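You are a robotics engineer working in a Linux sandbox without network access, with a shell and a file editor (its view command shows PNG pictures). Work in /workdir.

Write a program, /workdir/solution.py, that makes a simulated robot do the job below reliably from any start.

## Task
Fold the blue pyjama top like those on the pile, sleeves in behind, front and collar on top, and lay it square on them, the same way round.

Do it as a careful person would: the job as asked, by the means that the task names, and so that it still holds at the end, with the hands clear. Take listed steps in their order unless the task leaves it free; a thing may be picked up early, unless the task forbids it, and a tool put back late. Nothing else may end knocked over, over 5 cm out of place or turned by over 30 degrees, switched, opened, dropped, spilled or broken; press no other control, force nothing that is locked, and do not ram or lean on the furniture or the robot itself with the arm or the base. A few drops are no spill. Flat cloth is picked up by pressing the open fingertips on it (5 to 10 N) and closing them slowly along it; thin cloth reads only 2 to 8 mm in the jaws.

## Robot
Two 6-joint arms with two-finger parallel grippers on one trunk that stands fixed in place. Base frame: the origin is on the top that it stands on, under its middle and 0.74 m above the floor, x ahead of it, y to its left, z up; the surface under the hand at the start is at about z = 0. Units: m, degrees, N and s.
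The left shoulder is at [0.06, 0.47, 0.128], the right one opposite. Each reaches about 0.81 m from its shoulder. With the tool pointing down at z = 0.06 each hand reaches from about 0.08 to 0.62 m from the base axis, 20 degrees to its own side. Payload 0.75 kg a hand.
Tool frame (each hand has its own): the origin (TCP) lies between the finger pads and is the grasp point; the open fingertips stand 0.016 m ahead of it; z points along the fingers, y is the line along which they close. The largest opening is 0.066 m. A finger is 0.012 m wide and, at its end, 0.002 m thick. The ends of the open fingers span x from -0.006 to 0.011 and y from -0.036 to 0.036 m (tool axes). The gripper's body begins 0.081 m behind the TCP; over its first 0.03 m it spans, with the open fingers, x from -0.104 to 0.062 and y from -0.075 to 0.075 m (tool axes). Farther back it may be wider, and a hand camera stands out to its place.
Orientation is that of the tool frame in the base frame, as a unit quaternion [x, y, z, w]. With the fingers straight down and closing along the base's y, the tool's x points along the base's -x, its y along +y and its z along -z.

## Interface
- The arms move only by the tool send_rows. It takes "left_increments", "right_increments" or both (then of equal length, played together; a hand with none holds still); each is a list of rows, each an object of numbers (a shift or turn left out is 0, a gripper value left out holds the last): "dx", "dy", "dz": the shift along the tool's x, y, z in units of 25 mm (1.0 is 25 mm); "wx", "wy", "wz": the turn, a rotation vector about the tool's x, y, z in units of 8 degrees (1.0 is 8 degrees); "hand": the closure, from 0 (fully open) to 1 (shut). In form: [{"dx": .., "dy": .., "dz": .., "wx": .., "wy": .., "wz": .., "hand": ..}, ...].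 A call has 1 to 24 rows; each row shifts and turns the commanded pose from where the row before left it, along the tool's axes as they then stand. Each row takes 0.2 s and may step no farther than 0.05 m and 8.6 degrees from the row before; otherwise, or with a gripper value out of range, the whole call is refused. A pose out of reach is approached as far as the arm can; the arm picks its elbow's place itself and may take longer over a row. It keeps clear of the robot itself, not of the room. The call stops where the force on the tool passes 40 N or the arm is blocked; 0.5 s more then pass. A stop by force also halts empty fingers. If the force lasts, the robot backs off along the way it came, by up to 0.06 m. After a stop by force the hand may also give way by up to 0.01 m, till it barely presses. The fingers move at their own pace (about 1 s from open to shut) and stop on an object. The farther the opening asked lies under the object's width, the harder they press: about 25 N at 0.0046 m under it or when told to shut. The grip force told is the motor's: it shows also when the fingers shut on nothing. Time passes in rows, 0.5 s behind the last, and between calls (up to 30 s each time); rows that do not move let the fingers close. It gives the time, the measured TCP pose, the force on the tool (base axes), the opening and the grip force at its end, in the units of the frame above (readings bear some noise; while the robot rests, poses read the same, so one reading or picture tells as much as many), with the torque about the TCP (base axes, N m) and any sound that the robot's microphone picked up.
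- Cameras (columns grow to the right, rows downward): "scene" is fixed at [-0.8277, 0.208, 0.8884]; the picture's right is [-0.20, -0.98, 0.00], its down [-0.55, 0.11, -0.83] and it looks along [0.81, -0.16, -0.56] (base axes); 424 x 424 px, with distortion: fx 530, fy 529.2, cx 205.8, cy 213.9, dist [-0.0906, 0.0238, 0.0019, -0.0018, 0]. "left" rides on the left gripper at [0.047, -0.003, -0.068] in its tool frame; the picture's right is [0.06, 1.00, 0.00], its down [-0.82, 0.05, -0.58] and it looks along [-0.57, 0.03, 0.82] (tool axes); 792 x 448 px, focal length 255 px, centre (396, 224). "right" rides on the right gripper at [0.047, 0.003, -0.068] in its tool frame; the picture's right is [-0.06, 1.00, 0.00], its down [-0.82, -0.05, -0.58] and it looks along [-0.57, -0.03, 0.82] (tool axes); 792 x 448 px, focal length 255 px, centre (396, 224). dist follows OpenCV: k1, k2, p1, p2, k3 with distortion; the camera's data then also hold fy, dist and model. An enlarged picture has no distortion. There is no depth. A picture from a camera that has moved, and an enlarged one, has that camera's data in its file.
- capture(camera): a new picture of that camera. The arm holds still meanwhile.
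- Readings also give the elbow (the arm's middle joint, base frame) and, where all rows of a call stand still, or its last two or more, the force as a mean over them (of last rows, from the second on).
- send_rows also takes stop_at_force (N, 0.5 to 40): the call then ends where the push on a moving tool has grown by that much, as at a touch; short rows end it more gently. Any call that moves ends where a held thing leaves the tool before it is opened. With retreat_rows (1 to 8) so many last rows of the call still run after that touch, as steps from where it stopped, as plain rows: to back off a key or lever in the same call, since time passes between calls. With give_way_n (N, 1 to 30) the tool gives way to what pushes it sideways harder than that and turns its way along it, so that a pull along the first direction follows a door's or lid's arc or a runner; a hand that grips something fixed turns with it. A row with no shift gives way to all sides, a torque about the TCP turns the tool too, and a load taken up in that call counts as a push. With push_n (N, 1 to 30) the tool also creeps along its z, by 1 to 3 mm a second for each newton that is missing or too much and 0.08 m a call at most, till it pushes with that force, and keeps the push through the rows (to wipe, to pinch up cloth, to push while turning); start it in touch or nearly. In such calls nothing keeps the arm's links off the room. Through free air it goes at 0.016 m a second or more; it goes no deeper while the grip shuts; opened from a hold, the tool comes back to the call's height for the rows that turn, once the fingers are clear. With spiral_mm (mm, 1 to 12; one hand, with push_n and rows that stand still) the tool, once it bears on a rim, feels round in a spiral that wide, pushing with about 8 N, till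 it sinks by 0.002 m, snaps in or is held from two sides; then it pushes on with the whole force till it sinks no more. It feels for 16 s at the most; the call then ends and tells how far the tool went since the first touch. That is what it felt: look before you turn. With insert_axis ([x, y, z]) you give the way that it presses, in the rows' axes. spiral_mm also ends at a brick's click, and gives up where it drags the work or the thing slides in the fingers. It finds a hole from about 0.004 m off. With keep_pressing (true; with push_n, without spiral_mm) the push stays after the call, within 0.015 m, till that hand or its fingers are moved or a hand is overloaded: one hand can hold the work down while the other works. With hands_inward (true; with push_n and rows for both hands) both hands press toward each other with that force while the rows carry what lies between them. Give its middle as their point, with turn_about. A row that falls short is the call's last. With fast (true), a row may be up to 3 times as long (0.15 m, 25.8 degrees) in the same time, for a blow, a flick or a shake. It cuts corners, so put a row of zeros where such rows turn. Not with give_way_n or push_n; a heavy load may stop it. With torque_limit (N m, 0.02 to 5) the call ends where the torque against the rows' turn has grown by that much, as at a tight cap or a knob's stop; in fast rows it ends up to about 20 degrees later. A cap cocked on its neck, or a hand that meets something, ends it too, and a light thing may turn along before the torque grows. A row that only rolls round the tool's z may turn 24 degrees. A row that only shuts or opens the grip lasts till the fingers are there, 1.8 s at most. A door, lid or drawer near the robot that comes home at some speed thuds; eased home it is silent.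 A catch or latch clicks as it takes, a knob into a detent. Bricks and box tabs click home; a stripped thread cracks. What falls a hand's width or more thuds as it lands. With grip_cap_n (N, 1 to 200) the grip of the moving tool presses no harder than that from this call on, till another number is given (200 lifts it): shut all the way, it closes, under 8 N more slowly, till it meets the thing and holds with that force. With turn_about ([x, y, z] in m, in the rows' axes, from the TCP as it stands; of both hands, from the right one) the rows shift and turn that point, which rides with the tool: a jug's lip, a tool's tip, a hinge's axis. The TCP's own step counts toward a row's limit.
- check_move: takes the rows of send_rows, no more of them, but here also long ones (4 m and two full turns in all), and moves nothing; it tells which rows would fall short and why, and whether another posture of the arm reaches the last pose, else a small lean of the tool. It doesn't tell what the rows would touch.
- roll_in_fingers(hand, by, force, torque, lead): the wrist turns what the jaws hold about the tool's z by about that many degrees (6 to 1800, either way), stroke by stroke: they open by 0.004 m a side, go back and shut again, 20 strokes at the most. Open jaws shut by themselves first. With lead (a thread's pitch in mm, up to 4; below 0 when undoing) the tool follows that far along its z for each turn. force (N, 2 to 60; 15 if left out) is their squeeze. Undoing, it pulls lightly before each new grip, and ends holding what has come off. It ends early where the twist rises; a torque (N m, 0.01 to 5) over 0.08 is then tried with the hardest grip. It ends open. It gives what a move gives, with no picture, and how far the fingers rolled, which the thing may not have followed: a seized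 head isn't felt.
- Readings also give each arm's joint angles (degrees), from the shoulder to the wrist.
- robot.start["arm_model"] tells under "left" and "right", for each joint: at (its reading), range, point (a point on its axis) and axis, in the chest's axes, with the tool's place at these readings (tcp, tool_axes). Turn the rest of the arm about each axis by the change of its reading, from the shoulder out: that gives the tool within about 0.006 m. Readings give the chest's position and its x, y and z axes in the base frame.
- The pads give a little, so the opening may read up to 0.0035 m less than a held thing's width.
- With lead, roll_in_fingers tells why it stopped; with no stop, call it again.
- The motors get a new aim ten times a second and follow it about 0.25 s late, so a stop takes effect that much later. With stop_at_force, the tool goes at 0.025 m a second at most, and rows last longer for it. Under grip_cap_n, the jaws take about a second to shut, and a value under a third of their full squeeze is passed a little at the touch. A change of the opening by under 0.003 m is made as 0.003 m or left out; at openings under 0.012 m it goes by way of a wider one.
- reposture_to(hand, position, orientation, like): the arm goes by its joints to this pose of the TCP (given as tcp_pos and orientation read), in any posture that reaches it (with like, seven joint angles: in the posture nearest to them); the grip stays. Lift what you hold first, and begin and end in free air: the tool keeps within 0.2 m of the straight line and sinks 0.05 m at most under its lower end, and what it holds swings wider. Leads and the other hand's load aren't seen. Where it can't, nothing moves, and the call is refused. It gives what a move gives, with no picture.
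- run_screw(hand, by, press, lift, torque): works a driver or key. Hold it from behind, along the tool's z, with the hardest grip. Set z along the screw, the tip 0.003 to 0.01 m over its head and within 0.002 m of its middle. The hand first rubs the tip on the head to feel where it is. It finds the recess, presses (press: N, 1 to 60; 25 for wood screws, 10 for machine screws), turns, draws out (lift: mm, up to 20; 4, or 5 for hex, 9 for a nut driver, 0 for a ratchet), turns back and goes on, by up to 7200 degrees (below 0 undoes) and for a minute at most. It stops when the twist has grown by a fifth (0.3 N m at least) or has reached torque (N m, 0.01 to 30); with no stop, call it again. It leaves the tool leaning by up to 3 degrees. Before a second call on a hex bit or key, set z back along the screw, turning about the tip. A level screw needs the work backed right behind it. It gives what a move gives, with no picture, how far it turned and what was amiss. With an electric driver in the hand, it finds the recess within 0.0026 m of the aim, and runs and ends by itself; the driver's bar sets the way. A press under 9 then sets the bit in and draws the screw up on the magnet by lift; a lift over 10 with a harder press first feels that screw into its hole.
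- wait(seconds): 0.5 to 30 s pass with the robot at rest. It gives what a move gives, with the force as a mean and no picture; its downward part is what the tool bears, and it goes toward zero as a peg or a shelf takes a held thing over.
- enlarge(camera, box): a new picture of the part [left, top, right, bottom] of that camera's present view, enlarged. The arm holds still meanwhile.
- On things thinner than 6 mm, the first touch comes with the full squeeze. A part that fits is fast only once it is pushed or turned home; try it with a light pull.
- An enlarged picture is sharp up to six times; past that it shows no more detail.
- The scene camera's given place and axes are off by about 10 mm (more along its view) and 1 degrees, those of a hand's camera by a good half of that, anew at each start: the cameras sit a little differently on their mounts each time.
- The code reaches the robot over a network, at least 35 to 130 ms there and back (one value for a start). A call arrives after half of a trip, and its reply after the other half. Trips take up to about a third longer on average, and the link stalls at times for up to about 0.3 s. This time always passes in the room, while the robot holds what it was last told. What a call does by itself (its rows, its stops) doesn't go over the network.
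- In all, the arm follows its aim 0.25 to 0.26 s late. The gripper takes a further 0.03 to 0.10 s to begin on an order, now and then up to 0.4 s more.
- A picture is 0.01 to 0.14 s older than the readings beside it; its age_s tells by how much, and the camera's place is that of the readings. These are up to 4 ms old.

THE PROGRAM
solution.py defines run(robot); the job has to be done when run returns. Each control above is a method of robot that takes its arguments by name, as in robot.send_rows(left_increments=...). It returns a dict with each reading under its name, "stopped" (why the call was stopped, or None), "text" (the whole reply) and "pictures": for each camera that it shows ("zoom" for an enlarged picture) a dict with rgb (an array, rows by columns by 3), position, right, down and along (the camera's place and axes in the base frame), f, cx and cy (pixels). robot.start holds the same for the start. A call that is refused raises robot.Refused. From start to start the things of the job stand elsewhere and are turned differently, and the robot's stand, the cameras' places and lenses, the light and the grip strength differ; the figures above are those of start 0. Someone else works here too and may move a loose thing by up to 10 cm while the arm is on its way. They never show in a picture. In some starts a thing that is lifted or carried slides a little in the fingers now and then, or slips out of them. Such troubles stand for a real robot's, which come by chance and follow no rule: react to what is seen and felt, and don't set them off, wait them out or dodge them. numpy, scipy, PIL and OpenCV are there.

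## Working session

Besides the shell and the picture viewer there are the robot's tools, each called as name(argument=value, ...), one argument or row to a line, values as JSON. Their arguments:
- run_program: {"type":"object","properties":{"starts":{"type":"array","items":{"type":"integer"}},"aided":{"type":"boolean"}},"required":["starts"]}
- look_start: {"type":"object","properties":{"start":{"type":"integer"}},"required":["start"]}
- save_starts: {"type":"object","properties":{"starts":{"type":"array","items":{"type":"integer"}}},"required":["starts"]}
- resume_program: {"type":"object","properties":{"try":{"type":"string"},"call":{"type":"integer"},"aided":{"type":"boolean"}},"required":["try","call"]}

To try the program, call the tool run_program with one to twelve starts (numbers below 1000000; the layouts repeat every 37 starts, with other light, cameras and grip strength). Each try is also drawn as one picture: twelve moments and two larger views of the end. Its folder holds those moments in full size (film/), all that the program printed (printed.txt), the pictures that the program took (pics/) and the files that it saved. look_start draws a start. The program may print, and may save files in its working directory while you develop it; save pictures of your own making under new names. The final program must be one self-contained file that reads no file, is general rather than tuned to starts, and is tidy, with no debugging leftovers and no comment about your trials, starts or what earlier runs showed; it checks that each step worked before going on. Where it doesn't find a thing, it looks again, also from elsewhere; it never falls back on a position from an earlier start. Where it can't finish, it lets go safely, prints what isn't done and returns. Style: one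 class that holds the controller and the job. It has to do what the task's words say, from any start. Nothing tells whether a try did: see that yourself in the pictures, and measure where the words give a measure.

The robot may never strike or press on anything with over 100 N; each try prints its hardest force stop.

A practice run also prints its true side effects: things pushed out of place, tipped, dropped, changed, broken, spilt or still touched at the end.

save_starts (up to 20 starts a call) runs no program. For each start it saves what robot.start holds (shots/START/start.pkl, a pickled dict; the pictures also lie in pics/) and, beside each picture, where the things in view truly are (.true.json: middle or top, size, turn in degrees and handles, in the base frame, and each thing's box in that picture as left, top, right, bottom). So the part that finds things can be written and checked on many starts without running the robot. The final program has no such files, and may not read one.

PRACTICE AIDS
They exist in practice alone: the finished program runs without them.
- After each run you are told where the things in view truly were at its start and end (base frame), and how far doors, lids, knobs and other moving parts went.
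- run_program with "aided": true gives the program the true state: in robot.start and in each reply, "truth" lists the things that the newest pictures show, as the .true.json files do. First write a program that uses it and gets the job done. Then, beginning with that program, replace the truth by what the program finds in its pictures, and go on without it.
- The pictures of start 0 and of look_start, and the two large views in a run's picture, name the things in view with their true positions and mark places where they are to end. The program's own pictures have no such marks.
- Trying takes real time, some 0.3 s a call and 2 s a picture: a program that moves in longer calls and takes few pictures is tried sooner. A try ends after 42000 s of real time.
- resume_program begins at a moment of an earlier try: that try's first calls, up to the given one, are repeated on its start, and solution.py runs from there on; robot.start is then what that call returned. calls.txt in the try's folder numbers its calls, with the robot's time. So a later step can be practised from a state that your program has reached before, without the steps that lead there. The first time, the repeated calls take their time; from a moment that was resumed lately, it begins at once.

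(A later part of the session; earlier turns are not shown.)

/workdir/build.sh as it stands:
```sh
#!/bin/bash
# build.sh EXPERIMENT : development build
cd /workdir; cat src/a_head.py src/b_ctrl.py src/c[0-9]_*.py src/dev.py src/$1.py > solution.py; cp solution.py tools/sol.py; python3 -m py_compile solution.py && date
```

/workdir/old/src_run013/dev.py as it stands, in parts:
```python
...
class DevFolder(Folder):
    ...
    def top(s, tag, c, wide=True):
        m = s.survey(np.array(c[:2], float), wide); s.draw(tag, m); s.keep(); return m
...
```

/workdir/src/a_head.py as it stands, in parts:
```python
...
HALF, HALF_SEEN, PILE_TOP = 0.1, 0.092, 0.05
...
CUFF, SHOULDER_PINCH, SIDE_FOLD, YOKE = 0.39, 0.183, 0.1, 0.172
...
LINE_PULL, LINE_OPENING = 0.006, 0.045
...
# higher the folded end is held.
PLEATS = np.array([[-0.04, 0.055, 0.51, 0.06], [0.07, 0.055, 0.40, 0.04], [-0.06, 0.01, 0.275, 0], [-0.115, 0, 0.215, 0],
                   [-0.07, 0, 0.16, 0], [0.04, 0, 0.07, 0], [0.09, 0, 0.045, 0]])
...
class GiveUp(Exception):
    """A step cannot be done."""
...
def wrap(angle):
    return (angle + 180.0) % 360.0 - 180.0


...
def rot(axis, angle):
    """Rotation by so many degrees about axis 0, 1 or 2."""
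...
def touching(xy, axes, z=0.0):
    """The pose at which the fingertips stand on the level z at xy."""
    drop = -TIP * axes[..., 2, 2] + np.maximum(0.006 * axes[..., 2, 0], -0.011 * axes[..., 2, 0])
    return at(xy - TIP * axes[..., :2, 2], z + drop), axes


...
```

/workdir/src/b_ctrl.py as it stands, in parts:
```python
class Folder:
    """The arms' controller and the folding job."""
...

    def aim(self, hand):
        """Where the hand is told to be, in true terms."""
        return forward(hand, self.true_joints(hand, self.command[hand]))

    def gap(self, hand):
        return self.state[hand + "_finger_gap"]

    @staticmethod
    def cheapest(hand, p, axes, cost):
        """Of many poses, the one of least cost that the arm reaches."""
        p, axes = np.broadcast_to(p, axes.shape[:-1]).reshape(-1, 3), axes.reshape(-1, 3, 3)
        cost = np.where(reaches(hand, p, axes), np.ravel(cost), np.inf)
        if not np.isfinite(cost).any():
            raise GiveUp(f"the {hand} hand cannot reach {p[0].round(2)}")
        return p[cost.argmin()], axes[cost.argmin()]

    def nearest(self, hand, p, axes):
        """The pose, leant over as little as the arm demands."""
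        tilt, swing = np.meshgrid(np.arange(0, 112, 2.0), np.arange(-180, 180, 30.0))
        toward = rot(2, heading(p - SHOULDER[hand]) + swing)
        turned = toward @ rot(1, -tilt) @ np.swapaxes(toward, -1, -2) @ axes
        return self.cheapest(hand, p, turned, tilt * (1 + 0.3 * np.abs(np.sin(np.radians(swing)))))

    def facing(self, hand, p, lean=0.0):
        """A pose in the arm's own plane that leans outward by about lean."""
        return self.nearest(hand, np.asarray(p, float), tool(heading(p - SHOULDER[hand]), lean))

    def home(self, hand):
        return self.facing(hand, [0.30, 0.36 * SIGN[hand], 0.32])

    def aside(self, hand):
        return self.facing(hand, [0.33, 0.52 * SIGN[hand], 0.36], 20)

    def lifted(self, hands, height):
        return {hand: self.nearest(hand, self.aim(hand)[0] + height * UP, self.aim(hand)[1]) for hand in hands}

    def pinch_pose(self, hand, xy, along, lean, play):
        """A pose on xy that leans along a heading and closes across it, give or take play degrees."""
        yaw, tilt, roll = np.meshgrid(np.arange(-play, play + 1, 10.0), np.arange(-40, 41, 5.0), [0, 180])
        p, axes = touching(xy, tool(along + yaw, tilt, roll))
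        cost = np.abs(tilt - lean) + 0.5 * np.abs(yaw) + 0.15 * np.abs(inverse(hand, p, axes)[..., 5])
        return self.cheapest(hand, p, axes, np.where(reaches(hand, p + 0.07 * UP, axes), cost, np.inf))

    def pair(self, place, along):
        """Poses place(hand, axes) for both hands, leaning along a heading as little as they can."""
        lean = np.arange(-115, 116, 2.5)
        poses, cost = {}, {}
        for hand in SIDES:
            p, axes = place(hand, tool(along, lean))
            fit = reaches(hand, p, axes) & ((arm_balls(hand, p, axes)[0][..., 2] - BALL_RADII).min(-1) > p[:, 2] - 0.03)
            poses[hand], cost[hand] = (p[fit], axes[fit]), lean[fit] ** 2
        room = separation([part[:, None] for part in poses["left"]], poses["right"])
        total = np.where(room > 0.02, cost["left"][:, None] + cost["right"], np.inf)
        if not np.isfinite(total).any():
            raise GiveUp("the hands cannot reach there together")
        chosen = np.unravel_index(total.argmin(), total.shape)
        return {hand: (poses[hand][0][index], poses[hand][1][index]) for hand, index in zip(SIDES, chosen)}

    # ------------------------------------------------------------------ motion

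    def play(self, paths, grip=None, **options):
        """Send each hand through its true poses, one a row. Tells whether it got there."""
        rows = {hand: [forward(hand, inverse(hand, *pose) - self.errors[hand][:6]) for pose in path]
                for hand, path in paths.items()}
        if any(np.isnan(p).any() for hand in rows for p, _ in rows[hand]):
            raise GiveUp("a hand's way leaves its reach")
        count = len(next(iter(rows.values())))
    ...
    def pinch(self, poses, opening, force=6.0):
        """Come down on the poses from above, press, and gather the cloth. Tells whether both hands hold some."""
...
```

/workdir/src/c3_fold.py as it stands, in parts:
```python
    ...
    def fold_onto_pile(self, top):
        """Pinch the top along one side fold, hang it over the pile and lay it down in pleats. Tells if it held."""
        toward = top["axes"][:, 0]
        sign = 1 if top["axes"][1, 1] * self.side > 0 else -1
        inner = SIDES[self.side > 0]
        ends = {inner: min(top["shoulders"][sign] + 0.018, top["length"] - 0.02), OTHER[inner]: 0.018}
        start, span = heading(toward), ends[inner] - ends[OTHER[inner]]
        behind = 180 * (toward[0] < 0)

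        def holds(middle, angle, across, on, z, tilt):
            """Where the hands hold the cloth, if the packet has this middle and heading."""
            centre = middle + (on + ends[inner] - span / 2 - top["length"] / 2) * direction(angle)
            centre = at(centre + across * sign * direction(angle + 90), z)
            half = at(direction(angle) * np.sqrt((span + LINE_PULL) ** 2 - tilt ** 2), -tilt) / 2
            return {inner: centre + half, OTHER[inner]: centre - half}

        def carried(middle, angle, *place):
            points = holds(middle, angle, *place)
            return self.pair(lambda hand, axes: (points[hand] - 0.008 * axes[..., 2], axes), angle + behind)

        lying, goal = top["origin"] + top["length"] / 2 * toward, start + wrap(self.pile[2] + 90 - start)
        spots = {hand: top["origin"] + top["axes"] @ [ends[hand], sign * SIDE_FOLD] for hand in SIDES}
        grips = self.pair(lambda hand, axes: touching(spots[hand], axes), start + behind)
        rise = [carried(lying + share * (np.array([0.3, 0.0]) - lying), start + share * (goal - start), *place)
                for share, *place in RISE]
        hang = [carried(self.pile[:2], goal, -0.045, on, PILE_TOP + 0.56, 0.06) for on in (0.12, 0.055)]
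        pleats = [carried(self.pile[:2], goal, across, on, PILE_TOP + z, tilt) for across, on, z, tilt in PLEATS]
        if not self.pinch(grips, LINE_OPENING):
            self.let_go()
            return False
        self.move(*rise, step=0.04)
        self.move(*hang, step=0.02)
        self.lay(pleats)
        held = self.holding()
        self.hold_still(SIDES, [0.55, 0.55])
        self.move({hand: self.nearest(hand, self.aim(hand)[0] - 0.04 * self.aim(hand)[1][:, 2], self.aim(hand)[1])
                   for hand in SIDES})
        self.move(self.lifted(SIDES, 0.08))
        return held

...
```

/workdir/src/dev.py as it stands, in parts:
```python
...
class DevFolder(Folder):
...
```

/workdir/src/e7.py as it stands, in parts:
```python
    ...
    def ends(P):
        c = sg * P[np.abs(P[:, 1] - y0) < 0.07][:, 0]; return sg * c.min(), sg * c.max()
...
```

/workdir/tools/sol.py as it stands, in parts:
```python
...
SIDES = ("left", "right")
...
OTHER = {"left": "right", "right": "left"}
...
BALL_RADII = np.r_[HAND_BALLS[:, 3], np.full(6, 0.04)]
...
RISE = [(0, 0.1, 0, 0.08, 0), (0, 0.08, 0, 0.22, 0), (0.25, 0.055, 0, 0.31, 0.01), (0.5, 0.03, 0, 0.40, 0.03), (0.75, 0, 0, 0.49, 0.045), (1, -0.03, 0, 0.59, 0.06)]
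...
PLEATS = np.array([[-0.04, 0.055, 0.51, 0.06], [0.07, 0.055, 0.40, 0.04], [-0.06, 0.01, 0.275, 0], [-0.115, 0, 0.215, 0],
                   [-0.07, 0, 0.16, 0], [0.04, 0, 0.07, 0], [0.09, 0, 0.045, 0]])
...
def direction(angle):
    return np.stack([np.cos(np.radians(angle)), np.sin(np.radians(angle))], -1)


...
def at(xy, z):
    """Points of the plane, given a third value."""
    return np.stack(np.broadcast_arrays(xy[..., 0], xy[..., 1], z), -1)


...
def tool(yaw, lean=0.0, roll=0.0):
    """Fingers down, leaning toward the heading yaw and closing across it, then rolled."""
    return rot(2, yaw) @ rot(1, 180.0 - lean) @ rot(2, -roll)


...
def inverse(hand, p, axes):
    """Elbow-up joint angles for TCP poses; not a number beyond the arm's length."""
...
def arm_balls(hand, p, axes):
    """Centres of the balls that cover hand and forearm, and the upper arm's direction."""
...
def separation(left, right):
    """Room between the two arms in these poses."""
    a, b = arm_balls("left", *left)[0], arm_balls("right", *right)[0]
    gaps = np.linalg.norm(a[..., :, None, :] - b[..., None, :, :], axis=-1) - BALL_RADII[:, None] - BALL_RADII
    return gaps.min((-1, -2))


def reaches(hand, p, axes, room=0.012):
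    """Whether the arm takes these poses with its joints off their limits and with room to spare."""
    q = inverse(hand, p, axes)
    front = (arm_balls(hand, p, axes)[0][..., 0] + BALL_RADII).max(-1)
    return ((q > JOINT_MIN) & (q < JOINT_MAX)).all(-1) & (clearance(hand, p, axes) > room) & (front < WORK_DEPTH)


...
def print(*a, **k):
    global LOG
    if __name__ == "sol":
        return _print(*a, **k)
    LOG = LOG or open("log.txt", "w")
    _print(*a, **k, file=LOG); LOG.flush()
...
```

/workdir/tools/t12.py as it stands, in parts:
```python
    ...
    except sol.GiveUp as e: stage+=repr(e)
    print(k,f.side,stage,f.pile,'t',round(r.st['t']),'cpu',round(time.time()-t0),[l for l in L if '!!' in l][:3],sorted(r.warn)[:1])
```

```bash
cd /workdir
cat > /tmp/t.py <<'E'
import sys; sys.path.insert(0,'/workdir/tools')
from sol import *
def probe(points, along):
    lean=np.arange(-115,116,2.5); P={}; out=[]
    for h in SIDES:
        ax=tool(along,lean); p=points[h]-0.008*ax[...,2]
        r=reaches(h,p,ax); low=((arm_balls(h,p,ax)[0][...,2]-BALL_RADII).min(-1)>p[:,2]-0.03); ok=r&low; P[h]=(p[ok],ax[ok],lean[ok])
        q=inverse(h,p,ax)
        out.append(f"{h} {points[h].round(3)} lean {(lean[ok].min(),lean[ok].max()) if ok.any() else None} (len-ok {(lean[np.isfinite(q).all(1)].min(),lean[np.isfinite(q).all(1)].max()) if np.isfinite(q).all(1).any() else None}, reach {r.sum()})")
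    if all(len(P[h][0]) for h in SIDES):
        room=separation([a[:,None] for a in P['left'][:2]],P['right'][:2]); tot=np.where(room>.02,P['left'][2][:,None]**2+P['right'][2]**2,np.inf); i,j=np.unravel_index(tot.argmin(),tot.shape)
        out.append(f"room max {room.max():.3f} -> {P['left'][2][i],P['right'][2][j]} q6 {inverse('left',P['left'][0][i],P['left'][1][i])[3:].round()} {inverse('right',P['right'][0][j],P['right'][1][j])[3:].round()}" if np.isfinite(tot).any() else f"NO room {room.max():.3f}")
    print(*out,sep=' | ')
np.set_printoptions(legacy='1.25')
for side in (1,-1):
    inner=SIDES[side>0]; span=.138; start=180 if side>0 else 0; goal=start+90; sign=-1; behind=start
    lying=np.array([.375-.0975,-.14]) if side>0 else np.array([.295+.0975,.14]); pile=np.array([.26,.205*side])
    def holds(middle,angle,across,on,z,tilt):
        centre=middle+(on+.156-span/2-.0975)*direction(angle); centre=at(centre+across*sign*direction(angle+90),z); half=at(direction(angle)*np.sqrt((span+.006)**2-tilt**2),-tilt)/2
        probe({inner:centre+half,OTHER[inner]:centre-half},angle+behind)
    holds(lying,start,.1,0,.008,0)
    for share,*pl in RISE: holds(lying+share*(np.array([.3,0])-lying),start+90*share,*pl)
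    for on in (.12,.055): holds(pile,goal,-.045,on,.61,.06)
    for a,on,z,t in PLEATS: holds(pile,goal,a,on,z+.05,t)
    print()
E
python3 /tmp/t.py
```

```text
left [ 0.36  -0.04   0.008] lean (0.0, 70.0) (len-ok (-2.5, 115.0), reach 37) | right [ 0.216 -0.04   0.008] lean (-55.0, 45.0) (len-ok (-115.0, 115.0), reach 49) | room max 0.088 -> (0.0, 10.0) q6 [-0. 89. 60.] [-12.  57.  81.]
left [ 0.36 -0.04  0.08] lean (10.0, 70.0) (len-ok (5.0, 115.0), reach 41) | right [ 0.216 -0.04   0.08 ] lean (-55.0, 65.0) (len-ok (-115.0, 115.0), reach 56) | room max 0.106 -> (10.0, 25.0) q6 [-9. 90. 62.] [-27.  65.  92.]
left [ 0.36 -0.06  0.22] lean (47.5, 70.0) (len-ok (42.5, 115.0), reach 26) | right [ 0.216 -0.06   0.22 ] lean (-42.5, 70.0) (len-ok (-115.0, 115.0), reach 64) | NO room 0.012
left [ 0.338 -0.023  0.315] lean None (len-ok (92.5, 115.0), reach 7) | right [ 0.205 -0.078  0.305] lean (-2.5, 70.0) (len-ok (-115.0, 115.0), reach 45)
left [0.325 0.008 0.415] lean None (len-ok (-115.0, -82.5), reach 12) | right [ 0.225 -0.091  0.385] lean (15.0, 70.0) (len-ok (7.5, 115.0), reach 34)
left [0.325 0.038 0.512] lean None (len-ok (-115.0, -77.5), reach 14) | right [ 0.272 -0.088  0.467] lean None (len-ok (35.0, 115.0), reach 25)
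left [0.33  0.076 0.62 ] lean None (len-ok (-115.0, -87.5), reach 12) | right [ 0.33  -0.055  0.56 ] lean None (len-ok (72.5, 115.0), reach 16)
left [0.305 0.161 0.64 ] lean None (len-ok (-115.0, -82.5), reach 13) | right [0.305 0.03  0.58 ] lean None (len-ok (85.0, 115.0), reach 12)
left [0.305 0.226 0.64 ] lean None (len-ok (-115.0, -80.0), reach 14) | right [0.305 0.095 0.58 ] lean None (len-ok (100.0, 115.0), reach 6)
left [0.3   0.226 0.59 ] lean None (len-ok (-115.0, -65.0), reach 20) | right [0.3   0.095 0.53 ] lean None (len-ok (85.0, 115.0), reach 10)
left [0.19 0.23 0.47] lean None (len-ok (-115.0, 115.0), reach 35) | right [0.19  0.091 0.43 ] lean None (len-ok (52.5, 115.0), reach 18)
left [0.32  0.277 0.325] lean (-55.0, 10.0) (len-ok (-115.0, 115.0), reach 51) | right [0.32  0.133 0.325] lean (57.5, 70.0) (len-ok (52.5, 115.0), reach 16) | room max 0.145 -> (0.0, 57.5) q6 [ -0. 110. 127.] [ 31.  58. -35.]
left [0.375 0.288 0.265] lean (-55.0, 30.0) (len-ok (-115.0, 115.0), reach 59) | right [0.375 0.143 0.265] lean (57.5, 70.0) (len-ok (55.0, 115.0), reach 15) | room max 0.145 -> (0.0, 57.5) q6 [ -0.  99. 120.] [ 36.  57. -43.]
left [0.33  0.288 0.21 ] lean (-55.0, 47.5) (len-ok (-115.0, 115.0), reach 66) | right [0.33  0.143 0.21 ] lean (42.5, 70.0) (len-ok (40.0, 115.0), reach 18) | room max 0.145 -> (0.0, 42.5) q6 [ -0.  87. 124.] [ 22.  65. -33.]
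left [0.22  0.288 0.12 ] lean (-55.0, 67.5) (len-ok (-115.0, 115.0), reach 59) | right [0.22  0.144 0.12 ] lean (20.0, 67.5) (len-ok (17.5, 115.0), reach 20) | room max 0.145 -> (0.0, 20.0) q6 [ -0.  70. 139.] [  6.  79. -17.]
left [0.17  0.288 0.095] lean (-40.0, 27.5) (len-ok (-115.0, 115.0), reach 28) | right [0.17  0.144 0.095] lean (15.0, 60.0) (len-ok (12.5, 115.0), reach 18) | room max 0.142 -> (0.0, 15.0) q6 [ -0.  65. 149.] [  3.  80. -11.]

left [0.454 0.04  0.008] lean (5.0, 70.0) (len-ok (-5.0, 115.0), reach 38) | right [0.31  0.04  0.008] lean (-15.0, 70.0) (len-ok (-17.5, 115.0), reach 36) | room max 0.118 -> (5.0, 17.5) q6 [-4. 78. 50.] [-18.  68.  76.]
left [0.454 0.04  0.08 ] lean (5.0, 70.0) (len-ok (0.0, 115.0), reach 39) | right [0.31 0.04 0.08] lean (-5.0, 70.0) (len-ok (-10.0, 115.0), reach 40) | room max 0.105 -> (5.0, 20.0) q6 [-4. 90. 49.] [-19.  77.  74.]
left [0.454 0.06  0.22 ] lean (20.0, 70.0) (len-ok (17.5, 115.0), reach 33) | right [0.31 0.06 0.22] lean (40.0, 70.0) (len-ok (35.0, 115.0), reach 30) | room max 0.062 -> (20.0, 50.0) q6 [-16.  95.  49.] [-49.  87.  79.]
left [0.447 0.078 0.305] lean (52.5, 70.0) (len-ok (47.5, 115.0), reach 26) | right [0.314 0.023 0.315] lean (32.5, 70.0) (len-ok (30.0, 115.0), reach 28) | NO room 0.018
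left [0.41  0.091 0.385] lean None (len-ok (-115.0, 115.0), reach 4) | right [ 0.31  -0.008  0.415] lean (65.0, 70.0) (len-ok (40.0, 115.0), reach 23)
left [0.345 0.088 0.467] lean None (len-ok (-115.0, -62.5), reach 20) | right [ 0.293 -0.038  0.512] lean None (len-ok (55.0, 115.0), reach 16)
left [0.27  0.055 0.56 ] lean None (len-ok (-115.0, -65.0), reach 19) | right [ 0.27  -0.076  0.62 ] lean None (len-ok (80.0, 115.0), reach 15)
left [ 0.215 -0.03   0.58 ] lean None (len-ok (-115.0, -77.5), reach 15) | right [ 0.215 -0.161  0.64 ] lean None (len-ok (72.5, 115.0), reach 17)
left [ 0.215 -0.095  0.58 ] lean None (len-ok (-115.0, -87.5), reach 10) | right [ 0.215 -0.226  0.64 ] lean None (len-ok (70.0, 115.0), reach 18)
left [ 0.22  -0.095  0.53 ] lean None (len-ok (-115.0, -75.0), reach 13) | right [ 0.22  -0.226  0.59 ] lean None (len-ok (-115.0, 115.0), reach 23)
left [ 0.33  -0.091  0.43 ] lean None (len-ok (-115.0, -65.0), reach 15) | right [ 0.33 -0.23  0.47] lean None (len-ok (-115.0, 115.0), reach 32)
left [ 0.2   -0.133  0.325] lean (-55.0, -47.5) (len-ok (-115.0, -42.5), reach 16) | right [ 0.2   -0.277  0.325] lean (-7.5, 70.0) (len-ok (-115.0, 115.0), reach 50) | room max 0.145 -> (-47.5, 0.0) q6 [ 14.  63. 162.] [  0. 110. -36.]
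left [ 0.145 -0.143  0.265] lean (-55.0, -55.0) (len-ok (-115.0, -32.5), reach 8) | right [ 0.145 -0.288  0.265] lean (-22.5, 70.0) (len-ok (-115.0, 115.0), reach 51) | room max 0.145 -> (-55.0, 0.0) q6 [ 16.  35. 161.] [  0. 100. -25.]
left [ 0.19  -0.144  0.21 ] lean (-55.0, -40.0) (len-ok (-115.0, -25.0), reach 14) | right [ 0.19  -0.288  0.21 ] lean (-42.5, 70.0) (len-ok (-115.0, 115.0), reach 61) | room max 0.145 -> (-40.0, 0.0) q6 [ 12.  53. 161.] [  0.  89. -35.]
left [ 0.3   -0.144  0.12 ] lean (-55.0, -27.5) (len-ok (-115.0, -25.0), reach 19) | right [ 0.3   -0.288  0.12 ] lean (-55.0, 70.0) (len-ok (-115.0, 115.0), reach 65) | room max 0.145 -> (-27.5, 0.0) q6 [ 12.  72. 154.] [  0.  69. -53.]
left [ 0.35  -0.144  0.095] lean (-55.0, -32.5) (len-ok (-115.0, -30.0), reach 19) | right [ 0.35  -0.288  0.095] lean (-55.0, 70.0) (len-ok (-115.0, 115.0), reach 67) | room max 0.145 -> (-32.5, 0.0) q6 [ 17.  66. 147.] [  0.  66. -58.]
```

```bash
cd /workdir && python3 - <<'E'
p='src/b_ctrl.py'; s=open(p).read()
a=s.index('    def pair('); b=s.index('    # ------------------------------------------------------------------ motion')
s=s[:a]+'''    @staticmethod
    def pair(offers):
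        """Of each hand's offers (positions, axes, costs), the cheapest two that are in reach and clear of each other."""
        poses, costs = {}, {}
        for hand, (p, axes, cost) in offers.items():
            lowest = (arm_balls(hand, p, axes)[0][..., 2] - BALL_RADII).min(-1)
            order = np.argsort(cost)
            order = order[(reaches(hand, p, axes) & (lowest > np.minimum(p[:, 2] - 0.03, 0.12)))[order]]
            order = np.r_[order[:30], order[30:430:8]]
            poses[hand], costs[hand] = (p[order], axes[order]), cost[order]
        room = separation([part[:, None] for part in poses["left"]], poses["right"])
        total = np.where(room > 0.022, costs["left"][:, None] + costs["right"], np.inf)
        if not np.isfinite(total).any():
            raise GiveUp("the hands cannot reach there together")
        chosen = np.unravel_index(total.argmin(), total.shape)
        return {hand: (poses[hand][0][index], poses[hand][1][index]) for hand, index in zip(SIDES, chosen)}

    def carrying(self, points, along, before):
        """Poses that hold cloth at two points with the jaws across a heading, upright and like those before."""
        tilt, swing, yaw = (a.ravel() for a in np.meshgrid(np.arange(0, 111, 5.0), np.arange(0, 360, 15.0), [-16, 0, 16]))
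        tilt, swing, yaw = (a[(tilt > 0) | (swing == 0)] for a in (tilt, swing, yaw))
        axes = rot(2, along + swing) @ rot(1, -tilt) @ rot(2, -swing) @ tool(yaw)
        cost = tilt ** 2 * (1 + 0.5 * np.sin(np.radians(swing)) ** 2) + 3 * yaw ** 2
        turn = {hand: np.degrees(Rotation.from_matrix(before[hand][1].T @ axes).magnitude()) for hand in SIDES}
        return self.pair({hand: (points[hand] - 0.008 * axes[..., 2], axes, cost + 0.5 * turn[hand] ** 2) for hand in SIDES})

'''+s[b:]
open(p,'w').write(s)
p='src/c3_fold.py'; s=open(p).read()
a=s.index('        def holds('); b=s.index('        if not self.pinch(grips')
s=s[:a]+'''        lying, goal = top["origin"] + top["length"] / 2 * toward, start + wrap(self.pile[2] + 90 - start)
        lean = np.arange(-45, 46, 2.5)
        way = [self.pair({hand: (*touching(top["origin"] + top["axes"] @ [ends[hand], sign * SIDE_FOLD],
                                           tool(start + behind, lean)), lean ** 2) for hand in SIDES})]
        places = [(lying + share * ([0.29, 0.0] - lying), start + share * (goal - start), *place) for share, *place in RISE]
        places += [(self.pile[:2], goal, across, on, PILE_TOP + z, tilt) for across, on, z, tilt in PLEATS]
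        for middle, angle, across, on, z, tilt in places:
            centre = middle + (on + ends[inner] - span / 2 - top["length"] / 2) * direction(angle)
            centre = at(centre + across * sign * direction(angle + 90), z)
            half = at(direction(angle) * np.sqrt((span + LINE_PULL) ** 2 - tilt ** 2), -tilt) / 2
            way.append(self.carrying({inner: centre + half, OTHER[inner]: centre - half}, angle + behind, way[-1]))
        grips, rise, hang, pleats = way[0], way[1:1 + len(RISE)], way[1 + len(RISE):][:2], way[3 + len(RISE):]
'''+s[b:]
s=s.replace("        behind = 180 * (toward[0] < 0)\n\n","        behind = 180 * (toward[0] < 0)\n")
open(p,'w').write(s)
p='src/a_head.py'; s=open(p).read()
s=s.replace("PLEATS = np.array([[-0.04,","PLEATS = np.array([[-0.045, 0.12, 0.55, 0.06], [-0.045, 0.055, 0.55, 0.06], [-0.04,")
open(p,'w').write(s)
p='src/dev.py'; s=open(p).read()
s+='''def _carrying(s, points, along, before):
    try: r = Folder.carrying(s, points, along, before)
    except GiveUp: print("!! carry", points, along); raise
    print("      carry", *[f"{h[0]} {points[h]} tilt {np.degrees(np.arccos(-r[h][1][2, 2])):.0f} q {inverse(h, *r[h]).round()}" for h in SIDES]); return r
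DevFolder.carrying = _carrying
'''
open(p,'w').write(s)
E
./build.sh e12; sed -i 's/^    print(k,f.side,stage/    if os.environ.get("V"): print(*L,sep="\\n")\n    print(k,f.side,stage/' tools/t12.py; V=1 python3 tools/t12.py 0 1 | grep -v line | cut -c1-220;  python3 tools/t12.py | cut -c1-250
```

```text
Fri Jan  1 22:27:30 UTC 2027
   #1 send_rows ['fast']: 
   #2 send_rows ['fast']: 
   #3 send_rows []: 
   #4 send_rows ['push_n']: 
[pinch True] #4 t=6.8 wall=0 | l [0.2   0.232 0.021] e[-0.  3.  8.] F[-0.1, 0.6, -0.5] g4.0 | r [0.214 0.026 0.021] e[ 0. -3.  8.] F[0.3, 0.3, -0.7] g4.0
   #5 send_rows []: 
   #6 send_rows []: 
   #7 send_rows []: 
   #8 send_rows []: 
   #9 send_rows []: 
   #10 send_rows []: 
   #11 send_rows ['fast']: 
   #12 send_rows ['fast']: 
   #13 send_rows []: 
   #14 send_rows ['push_n']: 
[pinch True] #14 t=26.400000000000002 wall=0 | l [0.36  0.339 0.027] e[-0.  3.  8.] F[-0.1, 0.6, -0.5] g4.0 | r [ 0.348 -0.04   0.028] e[ 0. -3.  8.] F[0.3, 0.3, -0.7] g4.0
   #15 send_rows []: 
   #16 send_rows []: 
   #17 send_rows []: 
   #18 send_rows ['fast']: 
      carry l [0.444 0.047 0.08 ] tilt 5 q [46. 48. 42.  4. 88. 44.] r [0.3   0.051 0.08 ] tilt 10 q [69. 47. 43. -9. 86. 71.]
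      carry l [0.445 0.067 0.22 ] tilt 15 q [45. 33. 42.  4. 90. 43.] r [0.301 0.071 0.22 ] tilt 20 q [67. 40. 32. -3. 89. 69.]
      carry l [0.438 0.08  0.305] tilt 25 q [ 50.  27.  39. -10.  92.  67.] r [0.302 0.032 0.315] tilt 30 q [ 71.  31.  31. -17.  93.  47.]
      carry l [0.403 0.09  0.385] tilt 30 q [47. 22. 30.  1. 97. 88.] r [ 0.296 -0.001  0.415] tilt 40 q [66. 19. 34. -7. 88. 23.]
      carry l [0.341 0.088 0.467] tilt 45 q [ 45.  12.  35.  19.  92. 115.] r [ 0.277 -0.032  0.512] tilt 55 q [65. 11. 32. -3. 82.  2.]
      carry l [0.267 0.058 0.56 ] tilt 65 q [ 51.   7.  33.  28.  80. 145.] r [ 0.251 -0.072  0.62 ] tilt 75 q [ 62.   3.  31.   6.  71. -19.]
      carry l [ 0.237 -0.008  0.57 ] tilt 75 q [ 62.   8.  39.  23.  61. 148.] r [ 0.221 -0.138  0.63 ] tilt 70 q [ 60.  -3.  28.   8.  85. -18.]
      carry l [ 0.229 -0.072  0.57 ] tilt 85 q [ 67.  13.  40.  21.  44. 148.] r [ 0.213 -0.202  0.63 ] tilt 70 q [ 30.  -9.  36.  49.  93. -21.]
      carry l [ 0.234 -0.073  0.53 ] tilt 75 q [ 67.  15.  38.  18.  54. 150.] r [ 0.218 -0.203  0.59 ] tilt 55 q [ 49.  -6.  29.  16. 103. -22.]
      carry l [ 0.344 -0.083  0.43 ] tilt 65 q [ 55.  26.  34.  29.  60. 138.] r [ 0.327 -0.22   0.47 ] tilt 30 q [ 34.   3.  38.  18. 112. -38.]
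      carry l [ 0.21  -0.109  0.325] tilt 40 q [ 74.  27.  41.   6.  73. 157.] r [ 0.192 -0.251  0.325] tilt 10 q [ 57. -23.  93.   2. 100. -25.]
      carry l [ 0.154 -0.112  0.265] tilt 30 q [ 77.  30.  42.  10.  79. 161.] r [ 0.136 -0.255  0.265] tilt 5 q [ 71. -28. 108.  -0.  95. -12.]
      carry l [ 0.199 -0.117  0.21 ] tilt 25 q [ 73.  37.  39.  10.  80. 157.] r [ 0.181 -0.26   0.21 ] tilt 5 q [ 59. -26. 117.   1.  84. -23.]
      carry l [ 0.308 -0.131  0.12 ] tilt 25 q [ 65.  49.  35.   7.  72. 147.] r [ 0.29  -0.274  0.12 ] tilt 5 q [ 39. -10. 121.   3.  65. -45.]
      carry l [ 0.357 -0.137  0.095] tilt 30 q [ 61.  54.  31.  12.  66. 142.] r [ 0.34  -0.28   0.095] tilt 0 q [ 34.   1. 113.   0.  66. -49.]
   #19 send_rows ['fast']: 
   #20 send_rows []: 
   #21 send_rows ['push_n']: 
[pinch True] #21 t=38.4 wall=1 | l [0.442 0.049 0.026] e[-0.  3.  8.] F[-0.1, 0.6, -0.5] g4.0 | r [0.301 0.049 0.027] e[ 0. -3.  8.] F[0.3, 0.3, -0.7] g4.0
   #22 send_rows []: 
   #23 send_rows []: 
   #24 wait ['seconds']: 
   #25 send_rows []: 
   #26 send_rows []: 
   #27 send_rows []: 
   #28 send_rows []: 
   #29 send_rows []: 
   #30 send_rows []: 
0 -1 ok [ 0.26  -0.187 -7.117] t 60 cpu 1 [] ['right limit t=44 [ 0.22 -0.15  0.64] [59. nan nan nan nan nan]']
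   #1 send_rows ['fast']: 
   #2 send_rows ['fast']: 
   #3 send_rows []: 
   #4 send_rows ['push_n']: 
[pinch True] #4 t=7.0 wall=0 | l [ 0.288 -0.066  0.021] e[-0.  3.  8.] F[0.3, -0.6, 0.2] g4.0 | r [ 0.314 -0.27   0.019] e[ 0. -3.  8.] F[-0.7, 0.4, -0.7] g4.0
   #5 send_rows []: 
   #6 send_rows []: 
   #7 send_rows []: 
   #8 send_rows []: 
   #9 send_rows []: 
   #10 send_rows []: 
   #11 send_rows []: 
   #12 send_rows ['fast']: 
   #13 send_rows ['fast']: 
   #14 send_rows []: 
   #15 send_rows ['push_n']: 
[pinch True] #15 t=28.6 wall=0 | l [0.309 0.061 0.028] e[-0.  3.  8.] F[0.3, -0.6, 0.2] g4.0 | r [ 0.312 -0.319  0.028] e[ 0. -3.  8.] F[-0.7, 0.4, -0.7] g4.0
   #16 send_rows []: 
   #17 send_rows []: 
   #18 send_rows []: 
   #19 send_rows ['fast']: 
      carry l [ 0.361 -0.029  0.08 ] tilt 5 q [57. 53. 33.  4. 92. 58.] r [ 0.217 -0.03   0.08 ] tilt 10 q [ 75.  23.  86. -10.  69.  78.]
      carry l [ 0.361 -0.049  0.22 ] tilt 25 q [55. 40. 33. 14. 86. 57.] r [ 0.217 -0.05   0.22 ] tilt 5 q [72. 17. 68. -5. 94. 71.]
      carry l [ 0.34  -0.017  0.315] tilt 30 q [55. 30. 33. 14. 91. 79.] r [ 0.205 -0.067  0.305] tilt 5 q [ 72.  16.  53.  -4. 109.  50.]
      carry l [0.327 0.011 0.415] tilt 40 q [ 58.  21.  30.   4.  89. 100.] r [ 0.219 -0.081  0.385] tilt 15 q [ 72.  15.  37.  -8. 115.  27.]
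      carry l [0.326 0.036 0.512] tilt 60 q [ 50.  13.  33.  22.  77. 117.] r [ 0.259 -0.083  0.467] tilt 40 q [64.  4. 43. -2. 93.  2.]
      carry l [0.332 0.07  0.62 ] tilt 80 q [ 57.   7.  31.  -3.  62. 137.] r [ 0.311 -0.059  0.56 ] tilt 65 q [ 54.   9.  30.  11.  77. -22.]
      carry l [0.294 0.156 0.63 ] tilt 75 q [ 38.  -3.  35.  31.  77. 133.] r [0.272 0.027 0.57 ] tilt 80 q [ 59.  11.  38.  27.  54. -20.]
      carry l [0.304 0.22  0.63 ] tilt 70 q [ 35.  -7.  33.  19.  85. 126.] r [0.283 0.091 0.57 ] tilt 90 q [ 62.  22.  30.  28.  42. -22.]
      carry l [0.299 0.221 0.59 ] tilt 60 q [ 25.  -2.  30.  38.  99. 130.] r [0.278 0.092 0.53 ] tilt 80 q [ 63.  21.  32.  23.  50. -19.]
      carry l [0.191 0.243 0.47 ] tilt 25 q [ 49. -14.  55.  16. 117. 139.] r [0.169 0.106 0.43 ] tilt 55 q [79. 21. 36.  2. 68. -2.]
      carry l [0.327 0.269 0.325] tilt 10 q [ 32.  -6.  77.   8. 103. 115.] r [0.304 0.127 0.325] tilt 50 q [ 64.  32.  36.  14.  63. -18.]
      carry l [0.383 0.269 0.265] tilt 5 q [ 30.   3.  78.   4.  96. 111.] r [0.36  0.127 0.265] tilt 45 q [ 63.  39.  34.   2.  62. -18.]
      carry l [0.339 0.277 0.21 ] tilt 0 q [ 35.  -4.  96.  -0.  87. 115.] r [0.315 0.135 0.21 ] tilt 35 q [ 67.  42.  34.  -1.  68. -13.]
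      carry l [0.23  0.295 0.12 ] tilt 0 q [ 46. -18. 129.  -0.  70. 126.] r [0.207 0.153 0.12 ] tilt 20 q [76. 52. 29.  1. 80. -4.]
      carry l [0.181 0.303 0.095] tilt 0 q [ 54. -24. 138.  -0.  66. 135.] r [0.157 0.161 0.095] tilt 20 q [81. 50. 37. -0. 73.  1.]
   #20 send_rows ['fast']: 
   #21 send_rows []: 
   #22 send_rows ['push_n']: 
[pinch True] #22 t=40.199999999999996 wall=1 | l [ 0.358 -0.026  0.026] e[-0.  3.  8.] F[0.3, -0.6, 0.2] g4.0 | r [ 0.217 -0.033  0.027] e[ 0. -3.  8.] F[-0.7, 0.4, -0.7] g4.0
   #23 send_rows []: 
   #24 send_rows []: 
   #25 wait ['seconds']: 
   #26 send_rows []: 
   #27 send_rows []: 
   #28 send_rows []: 
   #29 send_rows []: 
   #30 send_rows []: 
   #31 send_rows []: 
1 1 ok [  0.256   0.207 170.551] t 61 cpu 1 [] ['left limit t=49 [0.3  0.23 0.6 ] [ 24.   5.  17.  40. 104. 135.]']
0 -1 ok [ 0.26  -0.187 -7.117] t 60 cpu 1 [] ['right limit t=44 [ 0.22 -0.15  0.64] [59. nan nan nan nan nan]']
1 1 ok [  0.256   0.207 170.551] t 61 cpu 2 [] ['left limit t=49 [0.3  0.23 0.6 ] [ 24.   5.  17.  40. 104. 135.]']
2 1 ok [  0.252   0.203 172.681] t 61 cpu 1 [] ['left limit t=40 [0.33 0.08 0.63] [ 48.  15.  15.  20.  72. 140.]']
3 -1 ok [ 0.251 -0.206  9.615] t 60 cpu 1 [] ['left limit t=47 [ 0.19 -0.1   0.54] [ 75.  25.  18.   6.  62. 160.]']
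4 1 ok [  0.246   0.224 180.321] t 59 cpu 1 [] ['right limit t=38 [ 0.26 -0.1   0.48] [ 59.  16.  19.   5. 110.  -5.]']
5 1 ok [  0.267   0.187 180.572] t 60 cpu 2 [] ['left limit t=38 [0.3  0.06 0.54] [ 53.  16.  19.  15.  88. 131.]']
6 -1 ok [ 0.264 -0.215  6.798] t 60 cpu 1 [] ['left limit t=44 [ 0.2  -0.04  0.58] [ 70.  19.  18.  14.  69. 156.]']
7 1 ok [  0.273   0.212 185.742] t 63 cpu 1 [] ['left limit t=47 [0.32 0.18 0.64] [ 29.   6.  20.  38.  85. 149.]']
8 1 ok [  0.274   0.219 187.531] t 62 cpu 1 [] ['left limit t=40 [0.31 0.05 0.53] [ 58.  17.  19.   3.  89. 133.]']
9 1 ok [  0.269   0.218 175.638] t 59 cpu 1 [] ['left limit t=43 [0.31 0.25 0.64] [  9.   8.  16.  66.  96. 142.]']
10 -1 ok [ 0.246 -0.206  7.894] t 60 cpu 1 [] ['left limit t=38 [0.34 0.1  0.47] [ 52.  20.  17.   4. 106. 123.]']
11 1 ok [  0.277   0.218 187.71 ] t 61 cpu 1 [] ['left limit t=48 [0.31 0.25 0.6 ] [ 17.   5.  16.  44. 105. 148.]']
12 -1 ok [ 0.273 -0.222  6.51 ] t 61 cpu 1 [] ['right limit t=44 [ 0.27 -0.09  0.63] [ 58.   8.  19.   9.  78. -34.]']
13 1 ok [  0.247   0.201 170.116] t 59 cpu 1 [] ['left limit t=43 [0.29 0.22 0.64] [14. nan nan nan nan nan]']
14 1 ok [  0.255   0.214 183.077] t 60 cpu 1 [] []
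15 1 ok [  0.254   0.207 173.926] t 60 cpu 1 [] ['left limit t=38 [0.32 0.01 0.44] [ 67.  26.  19. -18.  93. 103.]']
16 -1 ok [ 0.25  -0.194  3.958] t 60 cpu 1 [] ['left limit t=38 [0.36 0.1  0.45] [ 45.  22.  19.  17. 104. 116.]']
17 1 ok [  0.258   0.208 186.794] t 60 cpu 1 [] ['right limit t=37 [ 0.27 -0.1   0.48] [ 62.  16.  18.  -3. 110. -12.]']
18 -1 ok [ 0.244 -0.217 -4.324] t 61 cpu 1 [] ['left limit t=38 [0.38 0.1  0.43] [ 49.  24.  19.   1. 105.  98.]']
19 -1 ok [ 0.271 -0.193  5.185] t 61 cpu 1 [] ['right limit t=38 [ 0.28 -0.05  0.55] [ 57.  15.  19.  11.  88. -14.]']
20 1 ok [  0.243   0.205 174.257] t 59 cpu 1 [] ['left limit t=43 [0.28 0.17 0.64] [31. nan nan nan nan nan]']
21 1 ok [  0.271   0.206 172.981] t 60 cpu 1 [] ['left limit t=39 [0.33 0.08 0.63] [ 48.  13.  18.  20.  71. 140.]']
22 1 ok [  0.245   0.214 173.756] t 59 cpu 1 [] ['left limit t=42 [0.28 0.18 0.64] [ 28.   7.  17.  51.  90. 146.]']
23 -1 ok [ 0.279 -0.2    3.872] t 61 cpu 1 [] ['left limit t=39 [0.44 0.09 0.32] [ 46.  36.  19.  -3. 105.  67.]']
24 -1 ok [ 0.248 -0.185  5.166] t 59 cpu 1 [] ['right limit t=43 [ 0.2  -0.16  0.64] [ 50.   2.  17.  28.  93. -24.]']
25 1 ok [  0.26    0.186 179.871] t 59 cpu 1 [] ['left limit t=43 [0.3  0.2  0.64] [ 36.   2.  19.  23.  89. 141.]']
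26 1 ok [  0.248   0.221 170.337] t 60 cpu 1 [] ['left limit t=44 [0.29 0.24 0.64] [  9.   7.  18.  71.  98. 141.]']
27 1 ok [  0.264   0.217 182.606] t 61 cpu 1 [] ['left limit t=48 [0.3  0.25 0.6 ] [16. nan nan nan nan nan]']
28 1 ok [  0.255   0.204 172.552] t 60 cpu 1 [] ['left limit t=38 [0.33 0.08 0.63] [ 47.  14.  17.  21.  72. 139.]']
29 1 ok [  0.264   0.219 184.647] t 61 cpu 1 [] ['left limit t=48 [0.3  0.25 0.6 ] [ 17.   3.  20.  46. 105. 146.]']
30 1 ok [  0.243   0.224 180.8  ] t 62 cpu 1 [] ['left limit t=39 [0.32 0.04 0.52] [ 48.  20.  19.  29.  87. 130.]']
31 1 ok [  0.247   0.212 181.411] t 60 cpu 1 [] ['right limit t=39 [ 0.27 -0.1   0.48] [ 58.  16.  19.   7. 111.  -7.]']
32 1 ok [  0.246   0.214 175.526] t 62 cpu 1 [] ['right limit t=40 [ 0.26 -0.09  0.48] [ 62.  16.  18.   1. 111.  -1.]']
33 1 ok [  0.243   0.203 189.146] t 61 cpu 1 [] []
34 -1 ok [ 0.278 -0.224 -7.638] t 60 cpu 1 [] ['right limit t=44 [ 0.23 -0.23  0.64] [ 52.  -4.  17.   4. 101. -27.]']
35 -1 ok [ 0.251 -0.213 -8.046] t 60 cpu 1 [] ['left limit t=38 [0.29 0.08 0.54] [ 50.  14.  20.  23.  92. 137.]']
36 1 ok [  0.257   0.212 173.127] t 59 cpu 1 [] ['left limit t=37 [0.33 0.08 0.63] [ 48.  13.  18.  20.  71. 140.]']
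```

```bash
cd /workdir && python3 - <<'E'
p='src/b_ctrl.py'; s=open(p).read()
s=s.replace('''            order = np.argsort(cost)
''','''            cost = cost + 8 * (45 - inverse(hand, p, axes)[:, 2]).clip(0) ** 2
            order = np.argsort(cost)
''')
open(p,'w').write(s)
E
./build.sh e12; V=1 python3 tools/t12.py 0 1 | grep "carry" | cut -c1-220;  python3 tools/t12.py | cut -c1-250; FLIP=1 python3 tools/t12.py 0 1 2 3 4 5 6 33 | cut -c1-250
```

```text
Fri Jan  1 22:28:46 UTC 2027
      carry l [0.444 0.047 0.08 ] tilt 5 q [46. 48. 42.  4. 88. 44.] r [0.3   0.051 0.08 ] tilt 10 q [69. 47. 43. -9. 86. 71.]
      carry l [0.445 0.067 0.22 ] tilt 15 q [46. 33. 43.  0. 89. 44.] r [0.301 0.071 0.22 ] tilt 25 q [ 70.  35.  42. -11.  81.  71.]
      carry l [0.438 0.08  0.305] tilt 25 q [47. 25. 42. -3. 88. 66.] r [0.302 0.032 0.315] tilt 30 q [64. 24. 42.  0. 83. 45.]
      carry l [0.403 0.09  0.385] tilt 35 q [ 52.  16.  43. -10.  87.  90.] r [ 0.296 -0.001  0.415] tilt 45 q [66. 12. 47. -8. 76. 25.]
      carry l [0.341 0.088 0.467] tilt 45 q [ 52.   8.  40.   5.  87. 115.] r [ 0.277 -0.032  0.512] tilt 60 q [65.  4. 46. -3. 70.  3.]
      carry l [0.267 0.058 0.56 ] tilt 65 q [ 61.   2.  40.   6.  73. 145.] r [ 0.251 -0.072  0.62 ] tilt 80 q [ 61.  -4.  46.   7.  59. -20.]
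      carry l [ 0.237 -0.008  0.57 ] tilt 75 q [ 62.   8.  39.  23.  61. 148.] r [ 0.221 -0.138  0.63 ] tilt 75 q [ 60. -11.  44.   8.  72. -20.]
      carry l [ 0.229 -0.072  0.57 ] tilt 85 q [ 67.  13.  40.  21.  44. 148.] r [ 0.213 -0.202  0.63 ] tilt 70 q [ 47. -15.  41.  19.  85. -24.]
      carry l [ 0.234 -0.073  0.53 ] tilt 75 q [ 67.  15.  38.  18.  54. 150.] r [ 0.218 -0.203  0.59 ] tilt 60 q [ 48. -14.  44.  17.  92. -25.]
      carry l [ 0.344 -0.083  0.43 ] tilt 65 q [ 61.  21.  43.   7.  51. 143.] r [ 0.327 -0.22   0.47 ] tilt 35 q [ 32.  -2.  48.  20. 104. -40.]
      carry l [ 0.21  -0.109  0.325] tilt 40 q [ 74.  27.  41.   6.  73. 157.] r [ 0.192 -0.251  0.325] tilt 10 q [ 57. -23.  93.   2. 100. -25.]
      carry l [ 0.154 -0.112  0.265] tilt 30 q [ 77.  30.  42.  10.  79. 161.] r [ 0.136 -0.255  0.265] tilt 5 q [ 71. -28. 108.  -0.  95. -12.]
      carry l [ 0.199 -0.117  0.21 ] tilt 25 q [ 76.  35.  43.   3.  77. 159.] r [ 0.181 -0.26   0.21 ] tilt 5 q [ 59. -26. 117.   1.  84. -23.]
      carry l [ 0.308 -0.131  0.12 ] tilt 30 q [ 65.  43.  47.  10.  61. 145.] r [ 0.29  -0.274  0.12 ] tilt 0 q [ 40.  -7. 118.   0.  69. -42.]
      carry l [ 0.357 -0.137  0.095] tilt 35 q [ 60.  48.  45.  15.  55. 138.] r [ 0.34  -0.28   0.095] tilt 0 q [ 34.   1. 113.   0.  66. -49.]
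      carry l [ 0.361 -0.029  0.08 ] tilt 10 q [56. 46. 45.  8. 82. 56.] r [ 0.217 -0.03   0.08 ] tilt 10 q [ 75.  23.  86. -10.  69.  78.]
      carry l [ 0.361 -0.049  0.22 ] tilt 25 q [57. 36. 40.  7. 80. 58.] r [ 0.217 -0.05   0.22 ] tilt 10 q [73. 14. 73. -8. 88. 73.]
      carry l [ 0.34  -0.017  0.315] tilt 30 q [58. 26. 39.  6. 85. 79.] r [ 0.205 -0.067  0.305] tilt 5 q [ 72.  16.  53.  -4. 109.  50.]
      carry l [0.327 0.011 0.415] tilt 45 q [58. 14. 45.  5. 77. 99.] r [ 0.219 -0.081  0.385] tilt 15 q [ 67.  13.  40.   1. 112.  27.]
      carry l [0.326 0.036 0.512] tilt 60 q [ 58.   9.  39.   1.  72. 119.] r [ 0.259 -0.083  0.467] tilt 40 q [64.  4. 43. -2. 93.  2.]
      carry l [0.332 0.07  0.62 ] tilt 85 q [ 46.   3.  41.  29.  55. 130.] r [ 0.311 -0.059  0.56 ] tilt 70 q [ 54.   2.  45.  12.  64. -24.]
      carry l [0.294 0.156 0.63 ] tilt 75 q [ 38.  -3.  35.  31.  77. 133.] r [0.272 0.027 0.57 ] tilt 80 q [ 68.   8.  42.  -3.  49. -13.]
      carry l [0.304 0.22  0.63 ] tilt 75 q [ 20.  -8.  41.  48.  83. 125.] r [0.283 0.091 0.57 ] tilt 90 q [70. 19. 35. -7. 37. -9.]
      carry l [0.299 0.221 0.59 ] tilt 65 q [ 23.  -9.  44.  41.  89. 125.] r [0.278 0.092 0.53 ] tilt 80 q [70. 19. 36. -7. 46. -9.]
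      carry l [0.191 0.243 0.47 ] tilt 25 q [ 49. -14.  55.  16. 117. 139.] r [0.169 0.106 0.43 ] tilt 60 q [ 85.  17.  45. -20.  60.   5.]
      carry l [0.327 0.269 0.325] tilt 10 q [ 32.  -6.  77.   8. 103. 115.] r [0.304 0.127 0.325] tilt 50 q [ 69.  30.  40.  -3.  60. -12.]
      carry l [0.383 0.269 0.265] tilt 5 q [ 30.   3.  78.   4.  96. 111.] r [0.36  0.127 0.265] tilt 50 q [ 63.  33.  47.   3.  50. -19.]
      carry l [0.339 0.277 0.21 ] tilt 0 q [ 35.  -4.  96.  -0.  87. 115.] r [0.315 0.135 0.21 ] tilt 40 q [ 68.  36.  48.  -2.  56. -13.]
      carry l [0.23  0.295 0.12 ] tilt 0 q [ 46. -18. 129.  -0.  70. 126.] r [0.207 0.153 0.12 ] tilt 25 q [76. 44. 44.  2. 67. -5.]
      carry l [0.181 0.303 0.095] tilt 0 q [ 54. -24. 138.  -0.  66. 135.] r [0.157 0.161 0.095] tilt 25 q [81. 44. 50. -0. 61.  1.]
0 -1 ok [ 0.26  -0.187 -7.117] t 60 cpu 1 [] []
1 1 ok [  0.256   0.207 170.551] t 62 cpu 1 [] []
2 1 ok [  0.252   0.203 172.681] t 61 cpu 2 [] []
3 -1 ok [ 0.251 -0.206  9.615] t 59 cpu 1 [] []
4 1 ok [  0.246   0.224 180.321] t 60 cpu 1 [] []
5 1 ok [  0.267   0.187 180.572] t 60 cpu 2 [] []
6 -1 ok [ 0.264 -0.215  6.798] t 59 cpu 1 [] []
7 1 ok [  0.273   0.212 185.742] t 63 cpu 1 [] []
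8 1 ok [  0.274   0.219 187.531] t 62 cpu 1 [] []
9 1 ok [  0.269   0.218 175.638] t 58 cpu 1 [] []
10 -1 ok [ 0.246 -0.206  7.894] t 59 cpu 1 [] []
11 1 ok [  0.277   0.218 187.71 ] t 61 cpu 1 [] []
12 -1 ok [ 0.273 -0.222  6.51 ] t 61 cpu 1 [] []
13 1 ok [  0.247   0.201 170.116] t 59 cpu 1 [] []
14 1 ok [  0.255   0.214 183.077] t 60 cpu 1 [] []
15 1 ok [  0.254   0.207 173.926] t 60 cpu 1 [] []
16 -1 ok [ 0.25  -0.194  3.958] t 60 cpu 1 [] []
17 1 ok [  0.258   0.208 186.794] t 59 cpu 1 [] []
18 -1 ok [ 0.244 -0.217 -4.324] t 60 cpu 1 [] []
19 -1 ok [ 0.271 -0.193  5.185] t 60 cpu 1 [] []
20 1 ok [  0.243   0.205 174.257] t 60 cpu 1 [] []
21 1 ok [  0.271   0.206 172.981] t 60 cpu 1 [] []
22 1 ok [  0.245   0.214 173.756] t 59 cpu 1 [] []
23 -1 ok [ 0.279 -0.2    3.872] t 61 cpu 1 [] []
24 -1 ok [ 0.248 -0.185  5.166] t 59 cpu 1 [] []
25 1 ok [  0.26    0.186 179.871] t 60 cpu 1 [] []
26 1 ok [  0.248   0.221 170.337] t 60 cpu 1 [] []
27 1 ok [  0.264   0.217 182.606] t 61 cpu 1 [] []
28 1 ok [  0.255   0.204 172.552] t 60 cpu 1 [] []
29 1 ok [  0.264   0.219 184.647] t 61 cpu 1 [] []
30 1 ok [  0.243   0.224 180.8  ] t 62 cpu 1 [] []
31 1 ok [  0.247   0.212 181.411] t 60 cpu 1 [] []
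32 1 ok [  0.246   0.214 175.526] t 63 cpu 1 [] []
33 1 ok [  0.243   0.203 189.146] t 60 cpu 1 [] []
34 -1 ok [ 0.278 -0.224 -7.638] t 59 cpu 1 [] []
35 -1 ok [ 0.251 -0.213 -8.046] t 59 cpu 1 [] []
36 1 ok [  0.257   0.212 173.127] t 59 cpu 1 [] []
0 -1 ok [ 0.26  -0.187 -7.117] t 61 cpu 1 [] []
1 1 ok [  0.256   0.207 170.551] t 62 cpu 1 [] []
2 1 ok [  0.252   0.203 172.681] t 61 cpu 1 [] []
3 -1 ok [ 0.251 -0.206  9.615] t 59 cpu 1 [] []
4 1 ok [  0.246   0.224 180.321] t 62 cpu 1 [] []
5 1 spreadGiveUp('the right hand cannot reach [ 0.14 -0.52  0.09]') [  0.267   0.187 180.572] t 12 cpu 0 [] []
6 -1 ok [ 0.242 -0.199  7.053] t 60 cpu 1 [] []
33 1 spreadGiveUp('the right hand cannot reach [ 0.14 -0.55  0.09]') [  0.242   0.215 172.958] t 11 cpu 0 [] []
```

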